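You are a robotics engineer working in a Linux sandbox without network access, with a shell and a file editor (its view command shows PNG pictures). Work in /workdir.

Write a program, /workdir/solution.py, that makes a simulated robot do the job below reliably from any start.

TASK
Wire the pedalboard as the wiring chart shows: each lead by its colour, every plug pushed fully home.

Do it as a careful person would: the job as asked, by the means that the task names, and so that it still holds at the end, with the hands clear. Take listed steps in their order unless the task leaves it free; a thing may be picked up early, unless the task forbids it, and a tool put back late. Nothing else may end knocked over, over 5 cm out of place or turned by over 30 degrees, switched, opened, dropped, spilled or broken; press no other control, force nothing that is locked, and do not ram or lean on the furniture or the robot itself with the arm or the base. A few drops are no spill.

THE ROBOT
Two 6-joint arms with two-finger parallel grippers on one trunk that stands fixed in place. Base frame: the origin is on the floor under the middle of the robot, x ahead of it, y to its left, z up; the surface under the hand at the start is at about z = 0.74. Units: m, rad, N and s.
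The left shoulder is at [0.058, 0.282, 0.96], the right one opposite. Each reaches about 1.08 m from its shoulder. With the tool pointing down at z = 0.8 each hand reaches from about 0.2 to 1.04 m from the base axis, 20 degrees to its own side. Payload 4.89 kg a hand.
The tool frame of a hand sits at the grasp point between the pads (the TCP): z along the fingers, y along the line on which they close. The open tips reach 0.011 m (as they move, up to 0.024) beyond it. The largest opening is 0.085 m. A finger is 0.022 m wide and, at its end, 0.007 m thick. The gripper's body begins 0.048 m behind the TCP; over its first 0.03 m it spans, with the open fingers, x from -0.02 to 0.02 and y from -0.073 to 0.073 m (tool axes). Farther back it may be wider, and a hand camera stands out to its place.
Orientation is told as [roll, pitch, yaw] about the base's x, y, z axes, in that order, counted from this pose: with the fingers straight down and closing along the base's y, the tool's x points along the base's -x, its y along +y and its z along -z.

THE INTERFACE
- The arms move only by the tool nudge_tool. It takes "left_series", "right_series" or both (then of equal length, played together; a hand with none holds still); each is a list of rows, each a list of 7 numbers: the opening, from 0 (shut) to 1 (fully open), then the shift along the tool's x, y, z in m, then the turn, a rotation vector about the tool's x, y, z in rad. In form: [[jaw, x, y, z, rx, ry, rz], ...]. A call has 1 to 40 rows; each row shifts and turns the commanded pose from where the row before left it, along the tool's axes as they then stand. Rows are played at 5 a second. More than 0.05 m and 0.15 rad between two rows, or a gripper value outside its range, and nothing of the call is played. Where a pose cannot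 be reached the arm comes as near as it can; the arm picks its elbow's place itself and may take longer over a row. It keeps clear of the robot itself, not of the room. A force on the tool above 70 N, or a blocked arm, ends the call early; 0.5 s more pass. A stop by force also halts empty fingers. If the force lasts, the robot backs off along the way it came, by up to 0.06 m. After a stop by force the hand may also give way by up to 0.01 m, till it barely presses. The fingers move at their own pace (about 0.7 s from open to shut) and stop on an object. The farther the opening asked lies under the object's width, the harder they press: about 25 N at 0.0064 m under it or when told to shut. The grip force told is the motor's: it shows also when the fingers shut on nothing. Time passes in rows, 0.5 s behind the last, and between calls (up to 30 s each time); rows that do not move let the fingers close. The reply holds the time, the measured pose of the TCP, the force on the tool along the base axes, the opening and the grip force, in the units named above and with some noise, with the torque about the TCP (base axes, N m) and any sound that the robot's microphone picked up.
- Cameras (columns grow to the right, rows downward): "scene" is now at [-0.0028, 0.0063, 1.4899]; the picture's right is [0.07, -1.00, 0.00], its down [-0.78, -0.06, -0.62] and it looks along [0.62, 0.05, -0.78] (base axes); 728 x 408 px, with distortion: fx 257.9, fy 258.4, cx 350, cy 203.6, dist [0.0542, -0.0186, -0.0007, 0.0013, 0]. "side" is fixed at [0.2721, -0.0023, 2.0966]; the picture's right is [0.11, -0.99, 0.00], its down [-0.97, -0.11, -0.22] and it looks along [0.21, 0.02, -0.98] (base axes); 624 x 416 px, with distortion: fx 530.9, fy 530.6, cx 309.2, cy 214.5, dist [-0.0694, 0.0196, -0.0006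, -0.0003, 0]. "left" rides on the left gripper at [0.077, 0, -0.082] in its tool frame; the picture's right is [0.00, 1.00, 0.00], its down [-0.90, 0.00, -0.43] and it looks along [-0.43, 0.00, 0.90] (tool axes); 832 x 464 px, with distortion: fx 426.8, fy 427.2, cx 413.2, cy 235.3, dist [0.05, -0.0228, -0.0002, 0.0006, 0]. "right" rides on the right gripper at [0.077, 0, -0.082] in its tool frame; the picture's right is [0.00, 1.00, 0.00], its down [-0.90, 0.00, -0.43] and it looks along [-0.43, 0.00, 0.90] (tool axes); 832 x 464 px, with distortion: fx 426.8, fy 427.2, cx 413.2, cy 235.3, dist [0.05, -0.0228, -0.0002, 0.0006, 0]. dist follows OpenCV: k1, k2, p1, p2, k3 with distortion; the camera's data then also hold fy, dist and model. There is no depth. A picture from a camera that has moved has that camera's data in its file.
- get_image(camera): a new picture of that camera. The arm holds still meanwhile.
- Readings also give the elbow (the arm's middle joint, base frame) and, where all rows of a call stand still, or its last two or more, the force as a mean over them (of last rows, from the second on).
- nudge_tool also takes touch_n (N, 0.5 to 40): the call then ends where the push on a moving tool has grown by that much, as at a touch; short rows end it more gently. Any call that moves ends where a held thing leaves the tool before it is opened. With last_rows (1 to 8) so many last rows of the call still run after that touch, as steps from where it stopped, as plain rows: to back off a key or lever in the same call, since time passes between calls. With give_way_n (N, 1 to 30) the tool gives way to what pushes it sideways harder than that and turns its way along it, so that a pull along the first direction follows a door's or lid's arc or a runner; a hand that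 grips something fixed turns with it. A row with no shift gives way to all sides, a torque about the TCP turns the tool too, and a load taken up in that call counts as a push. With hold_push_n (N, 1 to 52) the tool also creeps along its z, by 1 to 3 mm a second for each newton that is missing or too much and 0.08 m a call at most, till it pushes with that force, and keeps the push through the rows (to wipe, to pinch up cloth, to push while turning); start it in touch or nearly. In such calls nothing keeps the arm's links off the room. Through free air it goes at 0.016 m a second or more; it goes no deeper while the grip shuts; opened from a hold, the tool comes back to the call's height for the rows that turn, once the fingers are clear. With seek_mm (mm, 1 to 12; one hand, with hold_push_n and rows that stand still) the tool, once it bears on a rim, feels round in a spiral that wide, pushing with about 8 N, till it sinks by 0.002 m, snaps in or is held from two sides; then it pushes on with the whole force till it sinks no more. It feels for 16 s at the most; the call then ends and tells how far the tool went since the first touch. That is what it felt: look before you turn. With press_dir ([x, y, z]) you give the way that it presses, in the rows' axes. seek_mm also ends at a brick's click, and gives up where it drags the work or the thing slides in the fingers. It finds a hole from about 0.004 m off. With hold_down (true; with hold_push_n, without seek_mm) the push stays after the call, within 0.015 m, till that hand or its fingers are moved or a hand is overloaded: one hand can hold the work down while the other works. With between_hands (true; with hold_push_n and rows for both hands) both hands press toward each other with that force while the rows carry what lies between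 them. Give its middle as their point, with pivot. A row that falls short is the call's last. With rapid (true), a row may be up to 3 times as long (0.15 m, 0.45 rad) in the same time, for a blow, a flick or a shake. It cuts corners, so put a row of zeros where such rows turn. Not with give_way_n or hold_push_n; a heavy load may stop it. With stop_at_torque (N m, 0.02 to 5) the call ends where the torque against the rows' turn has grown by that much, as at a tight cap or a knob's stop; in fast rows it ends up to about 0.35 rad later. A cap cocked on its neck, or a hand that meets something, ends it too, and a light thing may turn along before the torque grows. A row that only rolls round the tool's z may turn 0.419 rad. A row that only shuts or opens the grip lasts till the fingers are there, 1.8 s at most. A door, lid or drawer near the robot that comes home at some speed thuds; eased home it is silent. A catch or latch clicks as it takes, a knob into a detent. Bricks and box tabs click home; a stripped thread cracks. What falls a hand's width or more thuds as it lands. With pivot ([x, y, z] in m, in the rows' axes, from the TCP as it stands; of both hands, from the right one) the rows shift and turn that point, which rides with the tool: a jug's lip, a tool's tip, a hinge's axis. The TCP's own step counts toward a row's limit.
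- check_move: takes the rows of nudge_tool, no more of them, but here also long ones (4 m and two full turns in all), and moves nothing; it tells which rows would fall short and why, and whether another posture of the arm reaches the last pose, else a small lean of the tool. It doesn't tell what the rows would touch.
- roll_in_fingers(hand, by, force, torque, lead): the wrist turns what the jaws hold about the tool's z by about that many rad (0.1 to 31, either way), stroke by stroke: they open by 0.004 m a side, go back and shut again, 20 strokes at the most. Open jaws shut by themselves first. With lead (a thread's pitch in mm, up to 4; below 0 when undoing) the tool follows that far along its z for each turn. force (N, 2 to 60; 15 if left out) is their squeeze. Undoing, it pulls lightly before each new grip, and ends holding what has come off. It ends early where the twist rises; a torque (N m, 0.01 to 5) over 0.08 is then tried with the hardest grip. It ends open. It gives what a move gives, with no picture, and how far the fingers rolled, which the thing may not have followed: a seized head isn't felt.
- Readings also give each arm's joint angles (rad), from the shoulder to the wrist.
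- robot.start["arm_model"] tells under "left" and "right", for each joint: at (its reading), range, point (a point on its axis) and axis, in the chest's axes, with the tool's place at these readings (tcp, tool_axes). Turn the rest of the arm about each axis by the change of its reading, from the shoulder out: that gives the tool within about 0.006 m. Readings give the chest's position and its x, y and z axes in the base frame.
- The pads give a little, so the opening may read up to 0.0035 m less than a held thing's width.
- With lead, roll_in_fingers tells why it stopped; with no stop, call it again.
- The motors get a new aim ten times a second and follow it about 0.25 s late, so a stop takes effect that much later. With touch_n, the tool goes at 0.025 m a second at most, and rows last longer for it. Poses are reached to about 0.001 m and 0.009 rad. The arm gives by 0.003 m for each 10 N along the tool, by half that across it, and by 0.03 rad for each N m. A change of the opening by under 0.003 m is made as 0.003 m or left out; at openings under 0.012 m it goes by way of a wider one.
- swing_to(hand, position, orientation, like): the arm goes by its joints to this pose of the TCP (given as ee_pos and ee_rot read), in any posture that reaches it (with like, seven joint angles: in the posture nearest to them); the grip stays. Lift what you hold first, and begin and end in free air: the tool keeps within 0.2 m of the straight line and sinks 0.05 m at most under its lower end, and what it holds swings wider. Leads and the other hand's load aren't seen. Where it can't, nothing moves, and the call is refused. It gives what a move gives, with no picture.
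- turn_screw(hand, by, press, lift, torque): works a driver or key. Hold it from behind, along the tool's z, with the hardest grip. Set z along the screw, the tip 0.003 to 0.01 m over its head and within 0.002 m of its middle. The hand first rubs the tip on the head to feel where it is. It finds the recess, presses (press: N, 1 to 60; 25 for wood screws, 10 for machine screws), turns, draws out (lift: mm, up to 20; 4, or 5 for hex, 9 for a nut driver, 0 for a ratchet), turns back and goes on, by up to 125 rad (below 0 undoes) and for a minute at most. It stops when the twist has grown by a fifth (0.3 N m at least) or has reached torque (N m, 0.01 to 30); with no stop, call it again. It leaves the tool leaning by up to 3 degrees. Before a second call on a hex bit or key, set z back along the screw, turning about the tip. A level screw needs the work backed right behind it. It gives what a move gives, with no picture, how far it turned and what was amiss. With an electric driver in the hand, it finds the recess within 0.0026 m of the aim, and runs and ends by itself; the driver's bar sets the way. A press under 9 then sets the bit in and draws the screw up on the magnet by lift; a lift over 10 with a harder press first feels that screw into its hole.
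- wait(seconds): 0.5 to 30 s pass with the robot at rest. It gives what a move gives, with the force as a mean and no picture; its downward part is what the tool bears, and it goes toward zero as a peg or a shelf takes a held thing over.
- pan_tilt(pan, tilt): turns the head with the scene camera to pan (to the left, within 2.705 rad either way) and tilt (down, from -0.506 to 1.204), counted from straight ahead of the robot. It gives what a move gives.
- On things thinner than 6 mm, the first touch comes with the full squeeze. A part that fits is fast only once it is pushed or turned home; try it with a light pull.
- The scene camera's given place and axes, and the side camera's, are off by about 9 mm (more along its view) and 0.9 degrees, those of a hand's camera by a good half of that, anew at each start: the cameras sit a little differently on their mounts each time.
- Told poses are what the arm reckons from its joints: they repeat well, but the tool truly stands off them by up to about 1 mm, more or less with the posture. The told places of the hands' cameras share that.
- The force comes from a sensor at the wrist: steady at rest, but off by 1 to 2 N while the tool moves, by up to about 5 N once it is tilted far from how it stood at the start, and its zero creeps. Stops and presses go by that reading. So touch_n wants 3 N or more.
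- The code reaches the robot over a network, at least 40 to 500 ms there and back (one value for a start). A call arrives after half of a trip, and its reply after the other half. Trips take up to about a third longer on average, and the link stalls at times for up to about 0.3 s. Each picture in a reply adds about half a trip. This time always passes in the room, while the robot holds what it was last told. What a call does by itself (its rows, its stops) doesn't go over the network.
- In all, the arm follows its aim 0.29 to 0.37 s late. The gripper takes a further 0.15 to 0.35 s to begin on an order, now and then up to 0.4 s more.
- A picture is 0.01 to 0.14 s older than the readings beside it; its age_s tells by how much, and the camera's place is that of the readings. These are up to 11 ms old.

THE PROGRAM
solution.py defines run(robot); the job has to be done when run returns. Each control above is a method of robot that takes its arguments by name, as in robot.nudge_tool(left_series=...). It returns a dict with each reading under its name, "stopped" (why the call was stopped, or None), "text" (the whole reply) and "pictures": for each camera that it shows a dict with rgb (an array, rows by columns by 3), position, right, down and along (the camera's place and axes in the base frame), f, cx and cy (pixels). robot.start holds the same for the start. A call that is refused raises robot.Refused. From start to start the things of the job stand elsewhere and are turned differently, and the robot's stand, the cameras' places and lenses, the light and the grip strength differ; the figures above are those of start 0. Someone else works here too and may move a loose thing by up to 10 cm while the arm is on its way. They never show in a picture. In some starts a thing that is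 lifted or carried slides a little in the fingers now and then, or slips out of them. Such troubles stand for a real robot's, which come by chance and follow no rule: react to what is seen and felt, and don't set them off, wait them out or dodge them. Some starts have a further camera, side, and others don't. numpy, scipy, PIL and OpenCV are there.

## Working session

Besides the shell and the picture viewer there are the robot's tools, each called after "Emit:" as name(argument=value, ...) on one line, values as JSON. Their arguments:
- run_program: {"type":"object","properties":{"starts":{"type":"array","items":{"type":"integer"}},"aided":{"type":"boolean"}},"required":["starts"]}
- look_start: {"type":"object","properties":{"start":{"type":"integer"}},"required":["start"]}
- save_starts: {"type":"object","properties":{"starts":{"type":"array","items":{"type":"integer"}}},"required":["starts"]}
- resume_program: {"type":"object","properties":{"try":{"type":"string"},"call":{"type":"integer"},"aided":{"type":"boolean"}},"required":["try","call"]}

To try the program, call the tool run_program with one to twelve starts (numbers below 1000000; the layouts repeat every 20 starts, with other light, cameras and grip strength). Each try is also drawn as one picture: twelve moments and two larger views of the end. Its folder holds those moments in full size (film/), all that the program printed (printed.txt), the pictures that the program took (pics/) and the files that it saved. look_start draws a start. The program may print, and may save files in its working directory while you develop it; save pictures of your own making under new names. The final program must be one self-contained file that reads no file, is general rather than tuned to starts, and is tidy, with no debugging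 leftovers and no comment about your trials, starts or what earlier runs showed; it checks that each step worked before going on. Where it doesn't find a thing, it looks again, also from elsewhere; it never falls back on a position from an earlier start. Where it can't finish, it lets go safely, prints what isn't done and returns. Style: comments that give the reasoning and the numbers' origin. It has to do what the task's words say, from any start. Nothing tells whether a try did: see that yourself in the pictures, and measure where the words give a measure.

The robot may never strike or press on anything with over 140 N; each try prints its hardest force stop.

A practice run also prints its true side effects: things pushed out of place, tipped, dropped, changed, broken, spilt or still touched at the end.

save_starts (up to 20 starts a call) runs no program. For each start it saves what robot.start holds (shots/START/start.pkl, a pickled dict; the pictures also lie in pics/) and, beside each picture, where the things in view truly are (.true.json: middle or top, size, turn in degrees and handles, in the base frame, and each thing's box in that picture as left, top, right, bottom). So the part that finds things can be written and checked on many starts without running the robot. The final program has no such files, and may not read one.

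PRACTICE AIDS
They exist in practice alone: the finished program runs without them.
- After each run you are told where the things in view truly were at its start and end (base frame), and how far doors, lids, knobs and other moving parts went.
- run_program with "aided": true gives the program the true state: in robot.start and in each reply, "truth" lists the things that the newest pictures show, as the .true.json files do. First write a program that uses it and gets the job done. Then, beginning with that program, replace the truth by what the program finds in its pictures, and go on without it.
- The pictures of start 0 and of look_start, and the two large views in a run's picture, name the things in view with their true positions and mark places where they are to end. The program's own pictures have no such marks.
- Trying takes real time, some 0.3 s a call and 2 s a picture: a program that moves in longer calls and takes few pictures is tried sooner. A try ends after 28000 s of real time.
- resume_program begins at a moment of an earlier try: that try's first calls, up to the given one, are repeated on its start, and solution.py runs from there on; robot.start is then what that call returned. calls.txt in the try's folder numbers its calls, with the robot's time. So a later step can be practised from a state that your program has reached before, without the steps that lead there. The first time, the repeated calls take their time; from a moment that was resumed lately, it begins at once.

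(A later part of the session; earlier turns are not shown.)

Emit:
run_program(starts=[0,4,8,13,16,18], aided=true)

```text
start 0: the program ran to its end; ended at 450 s after 286 calls; force stops 0; side effects: none; picture: runs/006_start0/film.png
truly, at the start (base frame, m): yellow lead middle [0.537, 0.137, 0.743]; yellow plug middle [0.645, 0.197, 0.746], turned -90.0 degrees; yellow plug middle [0.642, 0.077, 0.746], turned -91.0 degrees; red lead middle [0.49, 0.078, 0.744]; red plug middle [0.609, 0.139, 0.747], turned -84.0 degrees; red plug middle [0.606, 0.021, 0.747], turned -91.0 degrees; white lead middle [0.448, 0.072, 0.745]; white plug middle [0.567, 0.099, 0.746], turned -106.0 degrees; white plug middle [0.533, -0.02, 0.746], turned -111.0 degrees; blue lead middle [0.503, -0.178, 0.743]; blue plug middle [0.61, -0.102, 0.747], turned -82.0 degrees; blue plug middle [0.626, -0.221, 0.747], turned -82.0 degrees
truly, at the end (base frame, m): yellow lead middle [0.566, 0.134, 0.76]; yellow plug middle [0.67, 0.18, 0.781], turned -91.0 degrees; yellow plug middle [0.669, 0.107, 0.78], turned -89.0 degrees; red lead middle [0.574, 0.104, 0.766]; red plug middle [0.676, 0.22, 0.781], turned -90.0 degrees; red plug middle [0.676, -0.011, 0.781], turned -90.0 degrees; white lead middle [0.568, 0.025, 0.765]; white plug middle [0.67, 0.059, 0.781], turned -91.0 degrees; white plug middle [0.67, -0.05, 0.781], turned -90.0 degrees; blue lead middle [0.561, -0.131, 0.761]; blue plug middle [0.676, -0.089, 0.781], turned -90.0 degrees; blue plug middle [0.676, -0.173, 0.781], turned -90.0 degrees; flannel middle [0.618, -0.702, 0.764], its own corners [[0.657, -0.702, 0.741], [0.612, -0.792, 0.741], [0.588, -0.735, 0.741], [0.606, -0.557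, 0.741]], 23% lying open
-0.9 -0.7  0.6] [0. 0.] [] None
    nose [-27.8   0.3  -0.4] [-0.  -0.7 -0.7] [0.019, -0.192, 0.014] [-2.6, -0.6, 1.1] True and): it sank and bears again, or is held from two side
   b [  -6 -310    0] 1 90 | b [ -54 -444  -34] -1 90 | r [-6 -1  0] 0 90 | r [  -6 -232    0] 0 90 | w [ -74 -141  -34] -14 85 | w [-149 -240  -35] -22 90 | y [-12 -41   0] -1 91 | y [ -12 -114    0] -1 91
[(np.float64(10.1), 43, 'AMP IN'), (np.float64(10.5), -1, 'SUPPLY 18 V'), (np.float64(10.5), 22, 'DRIVE 18 V')]
blue AMP IN right
    zt 0.7654 w 0.0139 0.0139 true-believed [-0.6 -0.4  0.4] [ 0. -2.] [] None
    nose [-28.7  -0.6  -0.2] [ 0.4 -0.7 -1.9] [-0.003, -0.163, 0.0] [-2.9, -1.0, -1.0] True and): it sank and bears again, or is held from two side
   b [  -6 -310    0] 0 90 | b [  -6 -394    0] 0 90 | r [-6 -1  0] 0 90 | r [  -6 -232    0] 0 90 | w [ -74 -141  -34] -14 85 | w [-149 -240  -35] -22 90 | y [-12 -41   0] -1 91 | y [ -12 -114    0] -1 91
[(np.float64(10.1), -1, 'SUPPLY 18 V'), (np.float64(10.1), 22, 'DRIVE 18 V')]
white SUPPLY 18 V left
    zt 0 w 0.0116 0.0116 true-believed [ 3.9 -0.2 -0.6] [ 1. -5.] [] None
    nose [-13.2   0.8  -3. ] [-6.6  5.8  1.3] [-0.073, -0.197, -0.017] [-0.5, 0.0, 0.4] False nd): the held thing left the tool; the commanded pose i
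   b [  -6 -310    0] 0 90 | b [  -6 -394    0] 0 90 | r [-6 -1  0] 0 90 | r [  -6 -232    0] 0 90 | w [ -39 -166  -35] -28 90 | w [-149 -242  -35] -27 90 | y [-12 -41   0] -1 91 | y [ -13 -114   -1] 1 92
[(np.float64(0.9), 13, 'SUPPLY 18 V'), (np.float64(0.9), 23, 'DRIVE 18 V')]
white SUPPLY 18 V left
    zt 0.7655 w 0.0121 0.0121 true-believed [-0.7  0.1 -0.5] [-1.  0.] [] None
    nose [-9.6  1.   0.2] [-1.5  0.9  0.3] [-0.04, -0.175, -0.024] [-1.2, -0.1, 0.1] True nd): it sank and bears again, or is held from two sides
   b [  -6 -310    0] 0 90 | b [  -6 -394    0] 0 90 | r [-6 -1  0] 0 90 | r [  -6 -232    0] 0 90 | w [ -12 -162    0] -1 90 | w [-149 -243  -35] -27 90 | y [-12 -41   0] -1 91 | y [ -13 -114   -1] 1 92
[(np.float64(0.1), 24, 'DRIVE 18 V')]
white DRIVE 18 V right
    zt 0.7653 w 0.0121 0.0121 true-believed [ 0.  -0.3 -0.2] [-1. -1.] [] None
    nose [-8.  -0.2 -0.2] [-0.7 -0.5 -0.7] [0.0, -0.185, 0.004] [-1.8, -0.5, 1.8] True and): it sank and bears again, or is held from two side
   b [  -6 -310    0] 0 90 | b [  -6 -394    0] 0 90 | r [-6 -1  0] 0 90 | r [  -6 -232    0] 0 90 | w [ -12 -162    0] -1 90 | w [ -12 -271    0] 0 90 | y [-12 -41   0] -1 91 | y [ -13 -114   -1] 1 92
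ALL IN

start 4: the program ran to its end; ended at 404 s after 290 calls; force stops 0; side effects: none; picture: runs/006_start4/film.png
truly, at the start (base frame, m): yellow lead middle [0.652, -0.006, 0.744]; yellow plug middle [0.719, 0.09, 0.746], turned -69.0 degrees; yellow plug middle [0.78, -0.016, 0.746], turned -65.0 degrees; red lead middle [0.641, -0.013, 0.743]; red plug middle [0.759, 0.05, 0.747], turned -87.0 degrees; red plug middle [0.757, -0.07, 0.747], turned -88.0 degrees; white lead middle [0.611, -0.141, 0.743]; white plug middle [0.729, -0.108, 0.746], turned -103.0 degrees; white plug middle [0.701, -0.225, 0.746], turned -103.0 degrees; blue lead middle [0.669, -0.35, 0.743]; blue plug middle [0.78, -0.28, 0.747], turned -85.0 degrees; blue plug middle [0.79, -0.399, 0.747], turned -85.0 degrees
truly, at the end (base frame, m): yellow lead middle [0.714, 0.046, 0.762]; yellow plug middle [0.82, 0.08, 0.781], turned -90.0 degrees; yellow plug middle [0.82, 0.007, 0.781], turned -90.0 degrees; red lead middle [0.641, -0.013, 0.743]; red plug middle [0.759, 0.05, 0.747], turned -87.0 degrees; red plug middle [0.757, -0.07, 0.747], turned -88.0 degrees; white lead middle [0.611, -0.141, 0.743]; white plug middle [0.729, -0.108, 0.746], turned -103.0 degrees; white plug middle [0.701, -0.225, 0.746], turned -103.0 degrees; blue lead middle [0.669, -0.35, 0.743]; blue plug middle [0.78, -0.28, 0.747], turned -85.0 degrees; blue plug middle [0.79, -0.399, 0.747], turned -85.0 degrees
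.1), 8, 'DRIVE IN')]
white SUPPLY 18 V left
    zt 0.7585016644460311 w 0.0 0.0 true-believed [-63.  -89.3 -57.4] [-13.   0.] [] None
    LOST t 270.8 [0.7699, -0.0224, 0.8393] [0.0, -0.208, 0.022] F [-0.5, 0.2, 1.5] None w 0.0  []
   b [ -52 -400  -36] 5 90 | b [ -42 -519  -36] 5 90 | r [-73 -70 -36] 3 90 | r [ -75 -190  -36] 2 90 | w [-103 -228  -37] -13 90 | w [-131 -345  -37] -13 90 | y [-12 -40  -2] 0 90 | y [ -12 -113   -2] 0 91
[(np.float64(19.9), 8, 'SUPPLY 18 V'), (np.float64(19.9), 32, 'DRIVE 18 V'), (np.float64(20.1), 1, 'TUNER OUT'), (np.float64(20.1), 8, 'DRIVE IN')]
white SUPPLY 18 V left
    zt 0.7585016644460311 w 0.0 0.0 true-believed [-62.8 -89.7 -56.8] [-13.   0.] [] None
    LOST t 300.8 [0.7689, -0.0221, 0.8391] [0.0, -0.208, 0.025] F [-0.1, 0.2, 1.6] None w 0.0  []
   b [ -52 -400  -36] 5 90 | b [ -42 -519  -36] 5 90 | r [-73 -70 -36] 3 90 | r [ -75 -190  -36] 2 90 | w [-103 -228  -37] -13 90 | w [-131 -345  -37] -13 90 | y [-12 -40  -2] 0 90 | y [ -12 -113   -2] 0 91
[(np.float64(19.9), 8, 'SUPPLY 18 V'), (np.float64(19.9), 32, 'DRIVE 18 V'), (np.float64(20.1), 1, 'TUNER OUT'), (np.float64(20.1), 8, 'DRIVE IN')]
white SUPPLY 18 V left
    zt 0.7585016644460311 w 0.0 0.0 true-believed [-62.8 -89.6 -57.2] [-13.   0.] [] None
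    LOST t 330.4 [0.769, -0.022, 0.8389] [-0.005, -0.206, 0.025] F [-0.3, 0.3, 0.9] None w 0.0  []
   b [ -52 -400  -36] 5 90 | b [ -42 -519  -36] 5 90 | r [-73 -70 -36] 3 90 | r [ -75 -190  -36] 2 90 | w [-103 -228  -37] -13 90 | w [-131 -345  -37] -13 90 | y [-12 -40  -2] 0 90 | y [ -12 -113   -2] 0 91
[(np.float64(19.9), 8, 'SUPPLY 18 V'), (np.float64(19.9), 32, 'DRIVE 18 V'), (np.float64(20.1), 1, 'TUNER OUT'), (np.float64(20.1), 8, 'DRIVE IN')]
white SUPPLY 18 V left
    zt 0.7585016644460311 w 0.0 0.0 true-believed [-63.3 -90.  -56.3] [-13.   0.] [] None
    LOST t 362.1 [0.7703, -0.0218, 0.8381] [-0.003, -0.209, 0.03] F [-0.1, 0.6, 1.1] None w 0.0  []
   b [ -52 -400  -36] 5 90 | b [ -42 -519  -36] 5 90 | r [-73 -70 -36] 3 90 | r [ -75 -190  -36] 2 90 | w [-103 -228  -37] -13 90 | w [-131 -345  -37] -13 90 | y [-12 -40  -2] 0 90 | y [ -12 -113   -2] 0 91
[(np.float64(19.9), 8, 'SUPPLY 18 V'), (np.float64(19.9), 32, 'DRIVE 18 V'), (np.float64(20.1), 1, 'TUNER OUT'), (np.float64(20.1), 8, 'DRIVE IN')]
white SUPPLY 18 V left
    zt 0.7585016644460311 w 0.0 0.0 true-believed [-63.7 -89.7 -56.4] [-13.   0.] [] None
    LOST t 394.8 [0.7709, -0.022, 0.8384] [-0.003, -0.21, 0.026] F [-0.4, 0.3, 1.1] None w 0.0  []

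start 8: the program ran to its end; ended at 411 s after 281 calls; force stops 0; side effects: none; picture: runs/006_start8/film.png
truly, at the start (base frame, m): yellow lead middle [0.639, 0.133, 0.743]; yellow plug middle [0.694, 0.242, 0.746], turned -56.0 degrees; yellow plug middle [0.761, 0.142, 0.746], turned -56.0 degrees; red lead middle [0.642, -0.152, 0.743]; red plug middle [0.743, -0.067, 0.747], turned -78.0 degrees; red plug middle [0.769, -0.185, 0.747], turned -78.0 degrees; white lead middle [0.68, -0.205, 0.744]; white plug middle [0.776, -0.129, 0.746], turned -81.0 degrees; white plug middle [0.795, -0.248, 0.746], turned -82.0 degrees; blue lead middle [0.553, -0.266, 0.74]; blue plug middle [0.652, -0.181, 0.747], turned -77.0 degrees; blue plug middle [0.68, -0.296, 0.747], turned -76.0 degrees
truly, at the end (base frame, m): yellow lead middle [0.712, 0.042, 0.76]; yellow plug middle [0.82, 0.08, 0.781], turned -90.0 degrees; yellow plug middle [0.815, 0.007, 0.78], turned -90.0 degrees; red lead middle [0.642, -0.152, 0.743]; red plug middle [0.743, -0.067, 0.747], turned -78.0 degrees; red plug middle [0.769, -0.185, 0.747], turned -78.0 degrees; white lead middle [0.68, -0.205, 0.744]; white plug middle [0.776, -0.129, 0.746], turned -81.0 degrees; white plug middle [0.795, -0.248, 0.746], turned -82.0 degrees; blue lead middle [0.553, -0.266, 0.74]; blue plug middle [0.652, -0.181, 0.747], turned -77.0 degrees; blue plug middle [0.68, -0.296, 0.747], turned -76.0 degrees
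UPPLY 18 V'), (np.float64(11.6), 27, 'DRIVE IN'), (np.float64(11.7), 39, 'TUNER OUT')]
yellow SUPPLY 9 V left
    zt 0 w 0.0 0.0 true-believed [ 45.3  -6.2 -32.9] [ 0. -3.] [] None
    LOST t 286.5 [0.7248, 0.0126, 0.8615] [0.005, -0.213, 0.005] F [-0.4, 1.0, -1.5] None w 0.0  []
   b [-181 -300  -35] 13 87 | b [-154 -415  -35] 14 90 | r [ -90 -186  -35] 12 90 | r [ -64 -304  -35] 12 90 | w [ -57 -248  -36] 9 90 | w [ -38 -367  -36] 8 90 | y [-12 -39  -1] 0 90 | y [ -18 -112   -2] 0 93
[(np.float64(10.6), 32, 'SUPPLY 9 V'), (np.float64(11.2), 23, 'SUPPLY 18 V'), (np.float64(11.6), 27, 'DRIVE IN'), (np.float64(11.7), 39, 'TUNER OUT')]
yellow SUPPLY 9 V left
    zt 0 w 0.0 0.0 true-believed [ 45.   -6.  -32.9] [ 0. -3.] [] None
    LOST t 314.6 [0.7255, 0.0128, 0.8617] [0.001, -0.211, 0.003] F [-0.5, 0.6, -1.0] None w 0.0  []
   b [-181 -300  -35] 13 87 | b [-154 -415  -35] 14 90 | r [ -90 -186  -35] 12 90 | r [ -64 -304  -35] 12 90 | w [ -57 -248  -36] 9 90 | w [ -38 -367  -36] 8 90 | y [-12 -39  -1] 0 90 | y [ -18 -112   -2] 0 93
[(np.float64(10.6), 32, 'SUPPLY 9 V'), (np.float64(11.2), 23, 'SUPPLY 18 V'), (np.float64(11.6), 27, 'DRIVE IN'), (np.float64(11.7), 39, 'TUNER OUT')]
yellow SUPPLY 9 V left
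    zt 0 w 0.0 0.0 true-believed [ 45.2  -5.9 -33.3] [ 0. -3.] [] None
    LOST t 343.2 [0.7253, 0.0124, 0.862] [0.002, -0.217, 0.007] F [-0.9, 0.8, -1.0] None w 0.0  []
   b [-181 -300  -35] 13 87 | b [-154 -415  -35] 14 90 | r [ -90 -186  -35] 12 90 | r [ -64 -304  -35] 12 90 | w [ -57 -248  -36] 9 90 | w [ -38 -367  -36] 8 90 | y [-12 -39  -1] 0 90 | y [ -18 -112   -2] 0 93
[(np.float64(10.6), 32, 'SUPPLY 9 V'), (np.float64(11.2), 23, 'SUPPLY 18 V'), (np.float64(11.6), 27, 'DRIVE IN'), (np.float64(11.7), 39, 'TUNER OUT')]
yellow SUPPLY 9 V left
    zt 0 w 0.0 0.0 true-believed [ 45.5  -5.7 -32.2] [ 0. -3.] [] None
    LOST t 371.6 [0.7245, 0.0122, 0.8609] [0.005, -0.213, 0.004] F [-0.5, 0.1, -1.1] None w 0.0  []
   b [-181 -300  -35] 13 87 | b [-154 -415  -35] 14 90 | r [ -90 -186  -35] 12 90 | r [ -64 -304  -35] 12 90 | w [ -57 -248  -36] 9 90 | w [ -38 -367  -36] 8 90 | y [-12 -39  -1] 0 90 | y [ -18 -112   -2] 0 93
[(np.float64(10.6), 32, 'SUPPLY 9 V'), (np.float64(11.2), 23, 'SUPPLY 18 V'), (np.float64(11.6), 27, 'DRIVE IN'), (np.float64(11.7), 39, 'TUNER OUT')]
yellow SUPPLY 9 V left
    zt 0 w 0.0 0.0 true-believed [ 45.6  -5.3 -32.5] [ 0. -3.] [] None
    LOST t 402.0 [0.7248, 0.0118, 0.8612] [0.004, -0.213, 0.005] F [-1.0, 0.6, -1.1] None w 0.0  []

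start 13: the program ran to its end; ended at 392 s after 259 calls; force stops 0; side effects: none; picture: runs/006_start13/film.png
truly, at the start (base frame, m): yellow lead middle [0.607, 0.247, 0.744]; yellow plug middle [0.726, 0.268, 0.746], turned -109.0 degrees; yellow plug middle [0.692, 0.159, 0.746], turned -109.0 degrees; red lead middle [0.649, 0.202, 0.743]; red plug middle [0.777, 0.184, 0.747], turned -127.0 degrees; red plug middle [0.711, 0.084, 0.747], turned -125.0 degrees; white lead middle [0.64, -0.014, 0.743]; white plug middle [0.756, 0.023, 0.746], turned -102.0 degrees; white plug middle [0.731, -0.095, 0.746], turned -102.0 degrees; blue lead middle [0.64, -0.218, 0.743]; blue plug middle [0.768, -0.188, 0.747], turned -104.0 degrees; blue plug middle [0.738, -0.305, 0.747], turned -104.0 degrees
truly, at the end (base frame, m): yellow lead middle [0.715, 0.193, 0.761]; yellow plug middle [0.82, 0.23, 0.781], turned -90.0 degrees; yellow plug middle [0.82, 0.157, 0.781], turned -91.0 degrees; red lead middle [0.725, 0.155, 0.764]; red plug middle [0.826, 0.27, 0.781], turned -90.0 degrees; red plug middle [0.826, 0.039, 0.781], turned -90.0 degrees; white lead middle [0.715, 0.058, 0.762]; white plug middle [0.82, 0.109, 0.781], turned -91.0 degrees; white plug middle [0.82, 0.0, 0.781], turned -90.0 degrees; blue lead middle [0.741, -0.036, 0.769]; blue plug middle [0.826, -0.039, 0.781], turned -90.0 degrees; blue plug middle [0.826, -0.123, 0.781], turned -90.0 degrees; flannel middle [0.768, -0.652, 0.764], its own corners [[0.807, -0.652, 0.741], [0.762, -0.742, 0.741], [0.738, -0.685, 0.741], [0.756, -0.507, 0.741]], 23% lying open
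0. ] [-1.4 -0.4  0. ] [0.01, -0.18, 0.002] [-4.7, -0.8, -1.4] True nd): it sank and bears again, or is held from two sides
   b [ -65 -458  -35] -14 90 | b [ -96 -575  -35] -14 90 | r [-7  0 -1] 0 89 | r [-123 -186  -35] -36 90 | w [ -13 -161   -1] -1 89 | w [ -13 -270   -1] 0 89 | y [-13 -40  -1] 0 90 | y [-132 -128  -36] -35 90
[(np.float64(10.9), 14, 'SUPPLY 9 V'), (np.float64(11.7), 45, 'AMP IN'), (np.float64(12.0), 45, 'DRIVE OUT'), (np.float64(20.3), -12, 'DRIVE IN')]
yellow SUPPLY 9 V left
    zt 0.7663 w 0.0121 0.0121 true-believed [-0.1  0.2  0.1] [-1.  1.] [] None
    nose [-8.8 -0.  -0.1] [-1.4 -0.3 -0.1] [0.002, -0.178, -0.009] [-1.1, 0.2, -1.2] True nd): it sank and bears again, or is held from two sides
   b [ -65 -458  -35] -14 90 | b [ -96 -575  -35] -14 90 | r [-7  0 -1] 0 90 | r [-103 -210  -35] -37 90 | w [ -13 -161   -1] -1 89 | w [ -13 -270   -1] 0 89 | y [-13 -40  -1] 0 90 | y [ -13 -113    0] -1 88
[(np.float64(5.1), 3, 'DRIVE IN'), (np.float64(5.5), 45, 'AMP IN'), (np.float64(5.7), 45, 'DRIVE OUT')]
red DRIVE IN right
    zt 0.7654 w 0.014 0.014 true-believed [ 0.1 -0.   0.3] [-1.  0.] [] None
    nose [-21.2   0.1  -0.6] [-2.2 -0.4 -0.9] [-0.002, -0.197, -0.002] [-0.8, 0.1, -0.2] True and): it sank and bears again, or is held from two side
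   b [ -65 -458  -35] -14 90 | b [ -96 -575  -35] -14 90 | r [-7  0 -1] 0 90 | r [  -7 -231   -1] 0 90 | w [ -13 -161   -1] -1 89 | w [ -13 -270   -1] 0 89 | y [-13 -40  -1] 0 90 | y [ -13 -113   -1] -1 88
[(np.float64(0.1), 45, 'AMP IN'), (np.float64(0.3), 45, 'DRIVE OUT')]
blue AMP IN right
    zt 0.7652 w 0.014 0.014 true-believed [ 0.5 -0.2 -0.5] [ 0. -1.] [] None
    nose [-25.9  -0.2  -0.8] [-1.9 -0.3 -1. ] [-0.009, -0.201, 0.0] [-2.4, -0.6, 0.8] True and): it sank and bears again, or is held from two side
   b [ -65 -450  -35] -67 90 | b [  -7 -393   -1] 0 90 | r [-7  0 -1] 0 90 | r [  -7 -231   -1] 0 90 | w [ -13 -161   -1] -1 89 | w [ -13 -270   -1] 0 89 | y [-13 -40  -1] 0 90 | y [ -13 -113   -1] -1 88
[(np.float64(2.6), 7, 'DRIVE OUT')]
blue DRIVE OUT right
    zt 0.7652 w 0.014 0.014 true-believed [-0.5 -0.7 -0.1] [-1.  0.] [] None
    nose [-29.7  -0.   -0.1] [-1.7 -0.2 -1.1] [0.004, -0.191, -0.005] [-2.8, -1.0, -2.4] True and): it sank and bears again, or is held from two side
   b [  -7 -309   -1] 0 90 | b [  -7 -393   -1] 0 90 | r [-7  0 -1] 0 90 | r [  -7 -231   -1] 0 90 | w [ -13 -161   -1] -1 89 | w [ -13 -270   -1] 0 89 | y [-13 -40  -1] 0 90 | y [ -13 -113   -1] -1 88
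ALL IN

start 16: the program ran to its end; ended at 364 s after 259 calls; force stops 0; side effects: none; picture: runs/006_start16/film.png
truly, at the start (base frame, m): yellow lead middle [0.693, 0.316, 0.743]; yellow plug middle [0.816, 0.311, 0.746], turned -122.0 degrees; yellow plug middle [0.752, 0.209, 0.746], turned -122.0 degrees; red lead middle [0.629, 0.043, 0.743]; red plug middle [0.733, 0.123, 0.747], turned -80.0 degrees; red plug middle [0.754, 0.005, 0.747], turned -80.0 degrees; white lead middle [0.652, -0.174, 0.744]; white plug middle [0.706, -0.075, 0.746], turned -52.0 degrees; white plug middle [0.78, -0.169, 0.746], turned -52.0 degrees; blue lead middle [0.579, -0.125, 0.742]; blue plug middle [0.708, -0.15, 0.747], turned -128.0 degrees; blue plug middle [0.634, -0.244, 0.747], turned -128.0 degrees
truly, at the end (base frame, m): yellow lead middle [0.734, 0.057, 0.769]; yellow plug middle [0.82, 0.13, 0.781], turned -90.0 degrees; yellow plug middle [0.82, 0.057, 0.781], turned -90.0 degrees; red lead middle [0.726, 0.052, 0.761]; red plug middle [0.826, 0.17, 0.781], turned -90.0 degrees; red plug middle [0.826, -0.061, 0.781], turned -90.0 degrees; white lead middle [0.718, -0.031, 0.763]; white plug middle [0.82, 0.009, 0.781], turned -90.0 degrees; white plug middle [0.82, -0.1, 0.781], turned -90.0 degrees; blue lead middle [0.711, -0.183, 0.761]; blue plug middle [0.826, -0.139, 0.781], turned -90.0 degrees; blue plug middle [0.826, -0.223, 0.781], turned -90.0 degrees

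    nose [-9.3  0.3 -0.6] [-1.7  0.5 -1. ] [-0.014, -0.187, 0.005] [-1.6, 0.0, -0.8] True and): it sank and bears again, or is held from two side
   b [-123 -314  -35] -35 90 | b [-200 -413  -35] -38 90 | r [-7  1 -1] 0 90 | r [  -7 -230   -1] 0 90 | w [ -13 -160   -1] 0 90 | w [ -13 -269   -1] 0 89 | y [-17 142 -36] -32 90 | y [-81  40 -36] -32 90
[(np.float64(1.0), 37, 'TUNER 9 V'), (np.float64(1.0), 45, 'AMP IN'), (np.float64(1.0), 13, 'DRIVE OUT'), (np.float64(1.3), 20, 'SUPPLY 9 V')]
yellow TUNER 9 V left
    zt 0.7661 w 0.0118 0.0118 true-believed [-0.4 -0.5  0.2] [0. 0.] [] None
    nose [-9.  -0.2 -0.2] [-0.5 -0.3 -0.5] [0.007, -0.18, 0.005] [-1.3, -1.0, -1.2] True nd): it sank and bears again, or is held from two sides
   b [-123 -314  -35] -35 90 | b [-200 -413  -35] -38 90 | r [-7  1 -1] 0 90 | r [  -7 -230   -1] 0 90 | w [ -13 -160   -1] 0 90 | w [ -13 -269   -1] 0 89 | y [-13 -39  -1] 0 90 | y [-79  21 -36] 73 90
[(np.float64(10.8), -5, 'SUPPLY 9 V'), (np.float64(11.2), 45, 'AMP IN'), (np.float64(11.2), 13, 'DRIVE OUT')]
yellow SUPPLY 9 V left
    zt 0.766 w 0.0118 0.0118 true-believed [-0.2 -0.5  0.4] [0. 0.] [] None
    nose [-9.2 -0.3 -0.5] [-0.6 -0.3 -0.6] [0.007, -0.176, 0.0] [0.1, -1.4, -0.3] True nd): it sank and bears again, or is held from two sides
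   b [-123 -314  -35] -35 90 | b [-200 -413  -35] -38 90 | r [-7  1 -1] 0 90 | r [  -7 -230   -1] 0 90 | w [ -13 -160   -1] 0 90 | w [ -13 -269   -1] 0 90 | y [-13 -39  -1] 0 90 | y [ -13 -112   -1] 0 90
[(np.float64(0.8), 45, 'AMP IN'), (np.float64(0.8), 13, 'DRIVE OUT')]
blue AMP IN right
    zt 0.7659 w 0.0141 0.0141 true-believed [0.1 0.4 0. ] [0. 0.] [] None
    nose [-27.4   0.2  -0.5] [-2.2  0.6 -1.3] [0.002, -0.197, 0.002] [-2.4, -0.8, -0.1] True and): it sank and bears again, or is held from two side
   b [-100 -295  -35] 2 90 | b [  -8 -392   -1] 0 90 | r [-7  1 -1] 0 90 | r [  -7 -230   -1] 0 90 | w [ -13 -160   -1] 0 90 | w [ -13 -269   -1] 0 90 | y [-13 -39  -1] 0 90 | y [ -13 -112   -1] 0 90
[(np.float64(5.7), 3, 'DRIVE OUT')]
blue DRIVE OUT right
    zt 0.7661 w 0.0141 0.0141 true-believed [-0.7 -0.1 -0.3] [0. 0.] [] None
    nose [-26.8  -0.   -0.6] [-1.4  0.5 -0.9] [-0.005, -0.206, -0.002] [-2.3, -1.4, -1.2] True and): it sank and bears again, or is held from two side
   b [  -8 -308   -1] 0 90 | b [  -8 -392   -1] 0 90 | r [-7  1 -1] 0 90 | r [  -7 -230   -1] 0 90 | w [ -13 -160   -1] 0 90 | w [ -13 -269   -1] 0 90 | y [-13 -39  -1] 0 90 | y [ -13 -112   -1] 0 90
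ALL IN

start 18: the program ran to its end; ended at 498 s after 333 calls; force stops 0; side effects: none; picture: runs/006_start18/film.png
truly, at the start (base frame, m): yellow lead middle [0.523, 0.235, 0.743]; yellow plug middle [0.633, 0.29, 0.746], turned -93.0 degrees; yellow plug middle [0.627, 0.17, 0.746], turned -93.0 degrees; red lead middle [0.485, 0.061, 0.744]; red plug middle [0.613, 0.088, 0.747], turned -105.0 degrees; red plug middle [0.582, -0.028, 0.747], turned -107.0 degrees; white lead middle [0.558, 0.002, 0.743]; white plug middle [0.674, 0.041, 0.746], turned -100.0 degrees; white plug middle [0.652, -0.077, 0.746], turned -101.0 degrees; blue lead middle [0.571, -0.261, 0.743]; blue plug middle [0.651, -0.157, 0.747], turned -65.0 degrees; blue plug middle [0.702, -0.265, 0.747], turned -65.0 degrees
truly, at the end (base frame, m): yellow lead middle [0.615, 0.193, 0.761]; yellow plug middle [0.719, 0.23, 0.782], turned -90.0 degrees; yellow plug middle [0.72, 0.157, 0.781], turned -91.0 degrees; red lead middle [0.624, 0.155, 0.767]; red plug middle [0.726, 0.27, 0.781], turned -90.0 degrees; red plug middle [0.726, 0.039, 0.781], turned -90.0 degrees; white lead middle [0.613, 0.052, 0.761]; white plug middle [0.714, 0.109, 0.782], turned -89.0 degrees; white plug middle [0.719, 0.0, 0.782], turned -90.0 degrees; blue lead middle [0.571, -0.261, 0.743]; blue plug middle [0.651, -0.157, 0.747], turned -65.0 degrees; blue plug middle [0.702, -0.265, 0.747], turned -65.0 degrees; flannel middle [0.668, -0.652, 0.764], its own corners [[0.707, -0.652, 0.741], [0.662, -0.742, 0.741], [0.638, -0.685, 0.741], [0.656, -0.507, 0.741]], 23% lying open
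PLY 18 V'), (np.float64(4.7), 45, 'AMP IN'), (np.float64(7.2), 35, 'DRIVE OUT')]
white DRIVE 18 V right
    zt 0.7663 w 0.0119 0.0119 true-believed [-0.6 -0.6 -0.5] [0. 0.] [] None
    nose [-7.8  0.2 -0.8] [-0.9 -0.  -1.2] [0.002, -0.187, 0.008] [-1.5, -0.7, 0.2] True and): it sank and bears again, or is held from two side
   b [ -81 -427  -36] 25 90 | b [ -31 -535  -36] 25 90 | r [-6  0 -2] 0 90 | r [  -6 -231   -2] 0 90 | w [ -18 -163  -37] -4 90 | w [ -13 -270   -1] 0 87 | y [-13 -40  -1] 0 88 | y [ -12 -113   -2] -1 90
[(np.float64(0.8), 13, 'SUPPLY 18 V'), (np.float64(1.2), 45, 'DRIVE OUT'), (np.float64(4.3), 45, 'AMP IN')]
white SUPPLY 18 V left
    zt 0.7653 w 0.0119 0.0116 true-believed [-2.2  1.   3.4] [ 5. 33.] [] None
    nose [-6.9 -0.2 -0. ] [ 7.   0.6 -2. ] [-0.016, -0.164, 0.002] [-1.1, 0.8, 0.7] False nd): it sank and bears again, or is held from two sides
   b [ -81 -427  -36] 25 90 | b [ -31 -535  -36] 25 90 | r [-6  0 -2] 0 90 | r [  -6 -231   -2] 0 90 | w [ -26 -161  -36] -22 86 | w [ -13 -270   -1] 0 87 | y [-13 -40  -1] 0 88 | y [ -12 -113   -2] -1 90
[(np.float64(1.3), 10, 'SUPPLY 18 V'), (np.float64(1.7), 45, 'DRIVE OUT'), (np.float64(4.8), 45, 'AMP IN')]
white SUPPLY 18 V left
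    zt 0.7659 w 0.0119 0.0119 true-believed [-0.1  0.9  1.7] [3. 8.] [] None
    nose [-10.5   0.3  -1.1] [-6.1  0.8  2.9] [-0.004, -0.187, -0.002] [-0.8, 0.9, 0.8] False nd): it sank and bears again, or is held from two sides
   b [ -81 -427  -36] 25 90 | b [ -31 -535  -36] 25 90 | r [-6  0 -2] 0 90 | r [  -6 -231   -2] 0 90 | w [ -18 -161   -1] 0 89 | w [ -13 -270   -1] 0 88 | y [-13 -40  -1] 0 88 | y [ -12 -113   -2] -1 90
[(np.float64(0.2), 21, 'SUPPLY 18 V'), (np.float64(0.6), 45, 'DRIVE OUT'), (np.float64(3.7), 45, 'AMP IN')]
white SUPPLY 18 V left
    zt 0 w 0.0119 0.0116 true-believed [-1.5  3.   3.7] [12. 25.] [] None
    nose [-8.4 -0.1 -0.3] [-5.2 -0.4  1.5] [0.009, -0.187, 0.0] [-7.5, 3.2, 0.3] False 
   b [ -81 -427  -36] 25 90 | b [ -31 -535  -36] 25 90 | r [-6  0 -2] 0 90 | r [  -6 -231   -2] 0 90 | w [ -22 -162  -36] -8 86 | w [ -13 -270   -1] 0 88 | y [-13 -40  -1] 0 88 | y [ -12 -113   -2] -1 90
[(np.float64(0.8), 13, 'SUPPLY 18 V'), (np.float64(1.2), 45, 'DRIVE OUT'), (np.float64(4.3), 45, 'AMP IN')]
white SUPPLY 18 V left
    zt 0.7657 w 0.0119 0.0119 true-believed [0.5 0.3 1.5] [1. 9.] [] None
    nose [-10.2  -1.   -0.3] [-6.3  0.7  3.1] [0.004, -0.189, 0.0] [-1.1, 0.5, 1.8] False nd): it sank and bears again, or is held from two sides
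```

```bash
cd /workdir; ls; ls dev runs; wc -l dev/*.py solution.py; cat dev/core.py
```

```text
dev
pics
runs
shots
solution.py
start0
v
dev:
__pycache__
core.py
geo0.py
lib0.py
plan.py
rig.py
show.py
t1.py

runs:
002_start0
003_start0
004_start0
005_start0
006_start0
006_start13
006_start16
006_start18
006_start4
006_start8
  168 dev/core.py
   70 dev/geo0.py
   33 dev/lib0.py
   96 dev/plan.py
   92 dev/rig.py
   18 dev/show.py
   14 dev/t1.py
   78 solution.py
  569 total
import cv2
import numpy as np
from scipy.optimize import least_squares
from scipy.spatial.transform import Rotation

TABLE_Z = 0.74
UP = np.array([0.0, 0.0, 1.0])
SOCKET_RISE = 0.0412
SOCKETS = {
    "TUNER OUT": 0.0, "TUNER 9 V": -0.040, "SUPPLY 9 V": -0.113, "SUPPLY 18 V": -0.161,
    "DRIVE IN": -0.231, "DRIVE 18 V": -0.270, "DRIVE OUT": -0.309, "AMP IN": -0.393,
}
PEDALS = (
    (0.020, -0.063, 0.070, (200, 200, 185)),
    (-0.089, -0.187, 0.068, (35, 35, 38)),
    (-0.212, -0.328, 0.072, (45, 105, 60)),
    (-0.354, -0.454, 0.078, (185, 110, 45)),
)
PEDAL_DEPTH = 0.118
PLANK = 0.025
BOARD_MIDDLE = -0.217

def turn_z(angle):
    return Rotation.from_rotvec(angle * UP).as_matrix()

def tool_axes(yaw, pitch, roll=0.0):
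    return turn_z(yaw) @ Rotation.from_euler("yx", [-pitch, roll]).as_matrix() @ np.diag([-1.0, 1.0, -1.0])

class View:
    def __init__(self, picture, mount=np.zeros(6)):
        self.picture = picture
        self.rgb = np.asarray(picture["rgb"])
        told = np.stack([picture["right"], picture["down"], picture["along"]], axis=1)
        self.place = np.asarray(picture["position"]) + told @ mount[:3]
        self.axes = told @ Rotation.from_rotvec(mount[3:]).as_matrix()

    def project(self, points):
        pic = self.picture
        q = (np.asarray(points) - self.place) @ self.axes
        depth = np.maximum(q[..., 2], 1e-3)
        x, y = q[..., 0] / depth, q[..., 1] / depth
        k1, k2, p1, p2, k3 = pic.get("dist", np.zeros(5))
        r2 = np.minimum(x * x + y * y, 2.0)
        gain = 1 + r2 * (k1 + r2 * (k2 + r2 * k3))
        u = x * gain + 2 * p1 * x * y + p2 * (r2 + 2 * x * x)
        v = y * gain + p1 * (r2 + 2 * y * y) + 2 * p2 * x * y
        return np.stack([pic["f"] * u + pic["cx"], pic.get("fy", pic["f"]) * v + pic["cy"]], axis=-1)

    def sample(self, image, points, outside=0.0):
        uv = self.project(points).astype(np.float32)
        return cv2.remap(image, uv[..., 0], uv[..., 1], cv2.INTER_LINEAR,
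                         borderMode=cv2.BORDER_CONSTANT, borderValue=(outside,) * 3)

    def sees(self, points, margin=0):
        uv = self.project(points)
        size = np.array(self.rgb.shape[1::-1])
        return np.all((uv >= margin) & (uv < size - margin), axis=-1)

def grid(origin, row_axis, rows, column_axis, columns):
    return origin + rows[:, None, None] * row_axis + columns[None, :, None] * column_axis

class Board:
    def __init__(self, x, y, z, yaw):
        self.pose = np.array([x, y, z, yaw])
        self.origin, self.yaw, self.axes = self.pose[:3], yaw, turn_z(yaw)
        self.inward, self.left = self.axes[:, 0], self.axes[:, 1]
        self.table = z - SOCKET_RISE

    def world(self, local):
        return self.origin + np.asarray(local) @ self.axes.T

    def local(self, points):
        return (np.asarray(points) - self.origin) @ self.axes

    def socket(self, name):
        return self.world([0.0, SOCKETS[name], 0.0])

def board_samples():
    """Points on the board and on the bench before it (board frame), and their log colours."""
    ahead, left = np.eye(3)[:2]
    parts = []

    def patch(origin, axis, length, y_left, y_right, rgb):
        points = grid(np.array(origin), axis, np.arange(0.003, length, 0.008), left,
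                      np.arange(y_right + 0.003, y_left, 0.008)).reshape(-1, 3)
        parts.append(np.hstack([points - SOCKET_RISE * UP, np.tile(np.log(np.add(rgb, 20.0)), (len(points), 1))]))

    for y_left, y_right, height, rgb in PEDALS:
        patch([0, 0, height], ahead, 0.04, y_left, y_right, rgb)
        patch([0, 0, PLANK], UP, height - PLANK, y_left, y_right, 0.8 * np.array(rgb))
    patch([0, 0, 0], UP, PLANK, 0.04, -0.47, (30, 18, 15))
    patch([0, 0, 0], -ahead, 0.02, 0.04, -0.47, (80, 82, 85))
    for near, far in zip(PEDALS, PEDALS[1:]):
        patch([0, 0, PLANK], UP, 0.005, near[1], far[0], (30, 18, 15))
    return np.split(np.vstack(parts), 2, axis=1)

def find_board(view):
    """The board pose at which a picture best matches the pedals' colours, and that match (0 to 1)."""
    points, colours = board_samples()
    image = np.log(cv2.GaussianBlur(view.rgb.astype(np.float32), (0, 0), 1.5) + 20)
    middle = np.array([0.0, BOARD_MIDDLE, 0.0])
    best = np.array([0.8, 0.0, 0.0])
    for steps, counts, thin in (((0.012, 0.02, 0.06), (25, 16, 7), 5), ((0.002, 0.003, 0.012), (7, 7, 5), 1)):
        xs, ys, yaws = (at + step * np.arange(-n, n + 1) for at, step, n in zip(best, steps, counts))
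        places = grid((TABLE_Z + SOCKET_RISE) * UP, np.eye(3)[0], xs, np.eye(3)[1], ys).reshape(-1, 3)
        wanted = colours[::thin] - colours[::thin].mean(axis=0)
        score = -1.0
        for yaw in yaws:
            seen = view.sample(image, places[:, None] + (points[::thin] - middle) @ turn_z(yaw).T,
                               float(np.median(image)))
            seen -= seen.mean(axis=1, keepdims=True)
            match = (seen * wanted).sum(axis=(1, 2)) / np.sqrt((seen ** 2).sum(axis=(1, 2)) * (wanted ** 2).sum() + 1)
            if match.max() > score:
                score, best = match.max(), np.r_[places[match.argmax(), :2], yaw]
    x, y, _ = np.r_[best[:2], 0.0] - turn_z(best[2]) @ middle
    return score, Board(x, y, TABLE_Z + SOCKET_RISE, best[2])

def find_sockets(view, board, reach):
    """Pixels of the empty sockets, sought within reach of where the board puts them."""
    cell, half = 0.0002, 28
    span = np.arange(-round(reach / cell) - half, round(reach / cell) + half + 1) * cell
    radius = np.hypot(*np.mgrid[-half:half + 1, -half:half + 1]) * cell
    disc = (radius <= half * cell).astype(np.float32)
    grey = view.rgb.astype(np.float32).mean(axis=2)
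    scores = {}
    for name in SOCKETS:
        centre = board.socket(name)
        if not view.sees(centre, 15):
            continue
        hole = 0.0029 if name.endswith("V") else 0.0033
        # A dark hole, a thin bright nut, and a face of any shade: fit the two contrasts freely.
        shapes = np.stack([disc, disc * np.clip((radius - hole) / 0.0008 + 0.5, 0, 1),
                           disc * np.exp(-0.5 * ((radius - hole - 0.0005) / 0.0005) ** 2)], axis=-1)
        basis, signs = np.linalg.qr(shapes.reshape(-1, 3))
        basis = (basis * np.sign(np.diag(signs))).reshape(shapes.shape).astype(np.float32)
        points = grid(centre, UP, span, board.left, span)
        patch = view.sample(grey, points)
        level, step, ring = (cv2.matchTemplate(patch, basis[..., i].copy(), cv2.TM_CCORR) for i in range(3))
        spread = cv2.matchTemplate(patch ** 2, disc, cv2.TM_CCORR) - level ** 2
        explained = np.maximum(step, 0) ** 2 + np.maximum(ring, 0) ** 2
        scores[name] = (explained / (spread + 4.0 * disc.sum()), points[half:-half, half:-half])
    if not scores:
        return {}
    # The sockets are off by nearly the same amount, which tells them from the letters above them.
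    near = np.ones((21, 21), np.uint8)
    votes = sum(cv2.dilate(score, near) for score, _ in scores.values()) + 0.1 * sum(s for s, _ in scores.values())
    window = cv2.dilate((votes == votes.max()).astype(np.uint8), np.ones((31, 31), np.uint8))
    found = {}
    for name, (score, points) in scores.items():
        _, best, _, (column, row) = cv2.minMaxLoc(score * window)
        if best > 0.6:
            found[name] = view.project(points[row, column])
        DEBUG.append((name, round(best, 2)))
    return found

DEBUG = []

def adjust(sightings, board):
    """Fit the camera's mount and the board's pose to (picture, {socket: pixel}) pairs."""
    def misfit(x):
        fitted = Board(*x[6:])
        pixels = [View(picture, x[:6]).project([fitted.socket(name) for name in found]) - list(found.values())
                  for picture, found in sightings]
        priors = np.r_[x[:3] / 0.005, x[3:6] / 0.01, (fitted.table - TABLE_Z) / 0.003]
        return np.r_[np.concatenate(pixels).ravel() / 0.3, priors]

    fit = least_squares(misfit, np.r_[np.zeros(6), board.pose], loss="soft_l1", f_scale=2.0, x_scale=0.001)
    return fit.x[:6], Board(*fit.x[6:]), 0.3 * float(np.sqrt(np.mean(fit.fun[:-7] ** 2)))
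```

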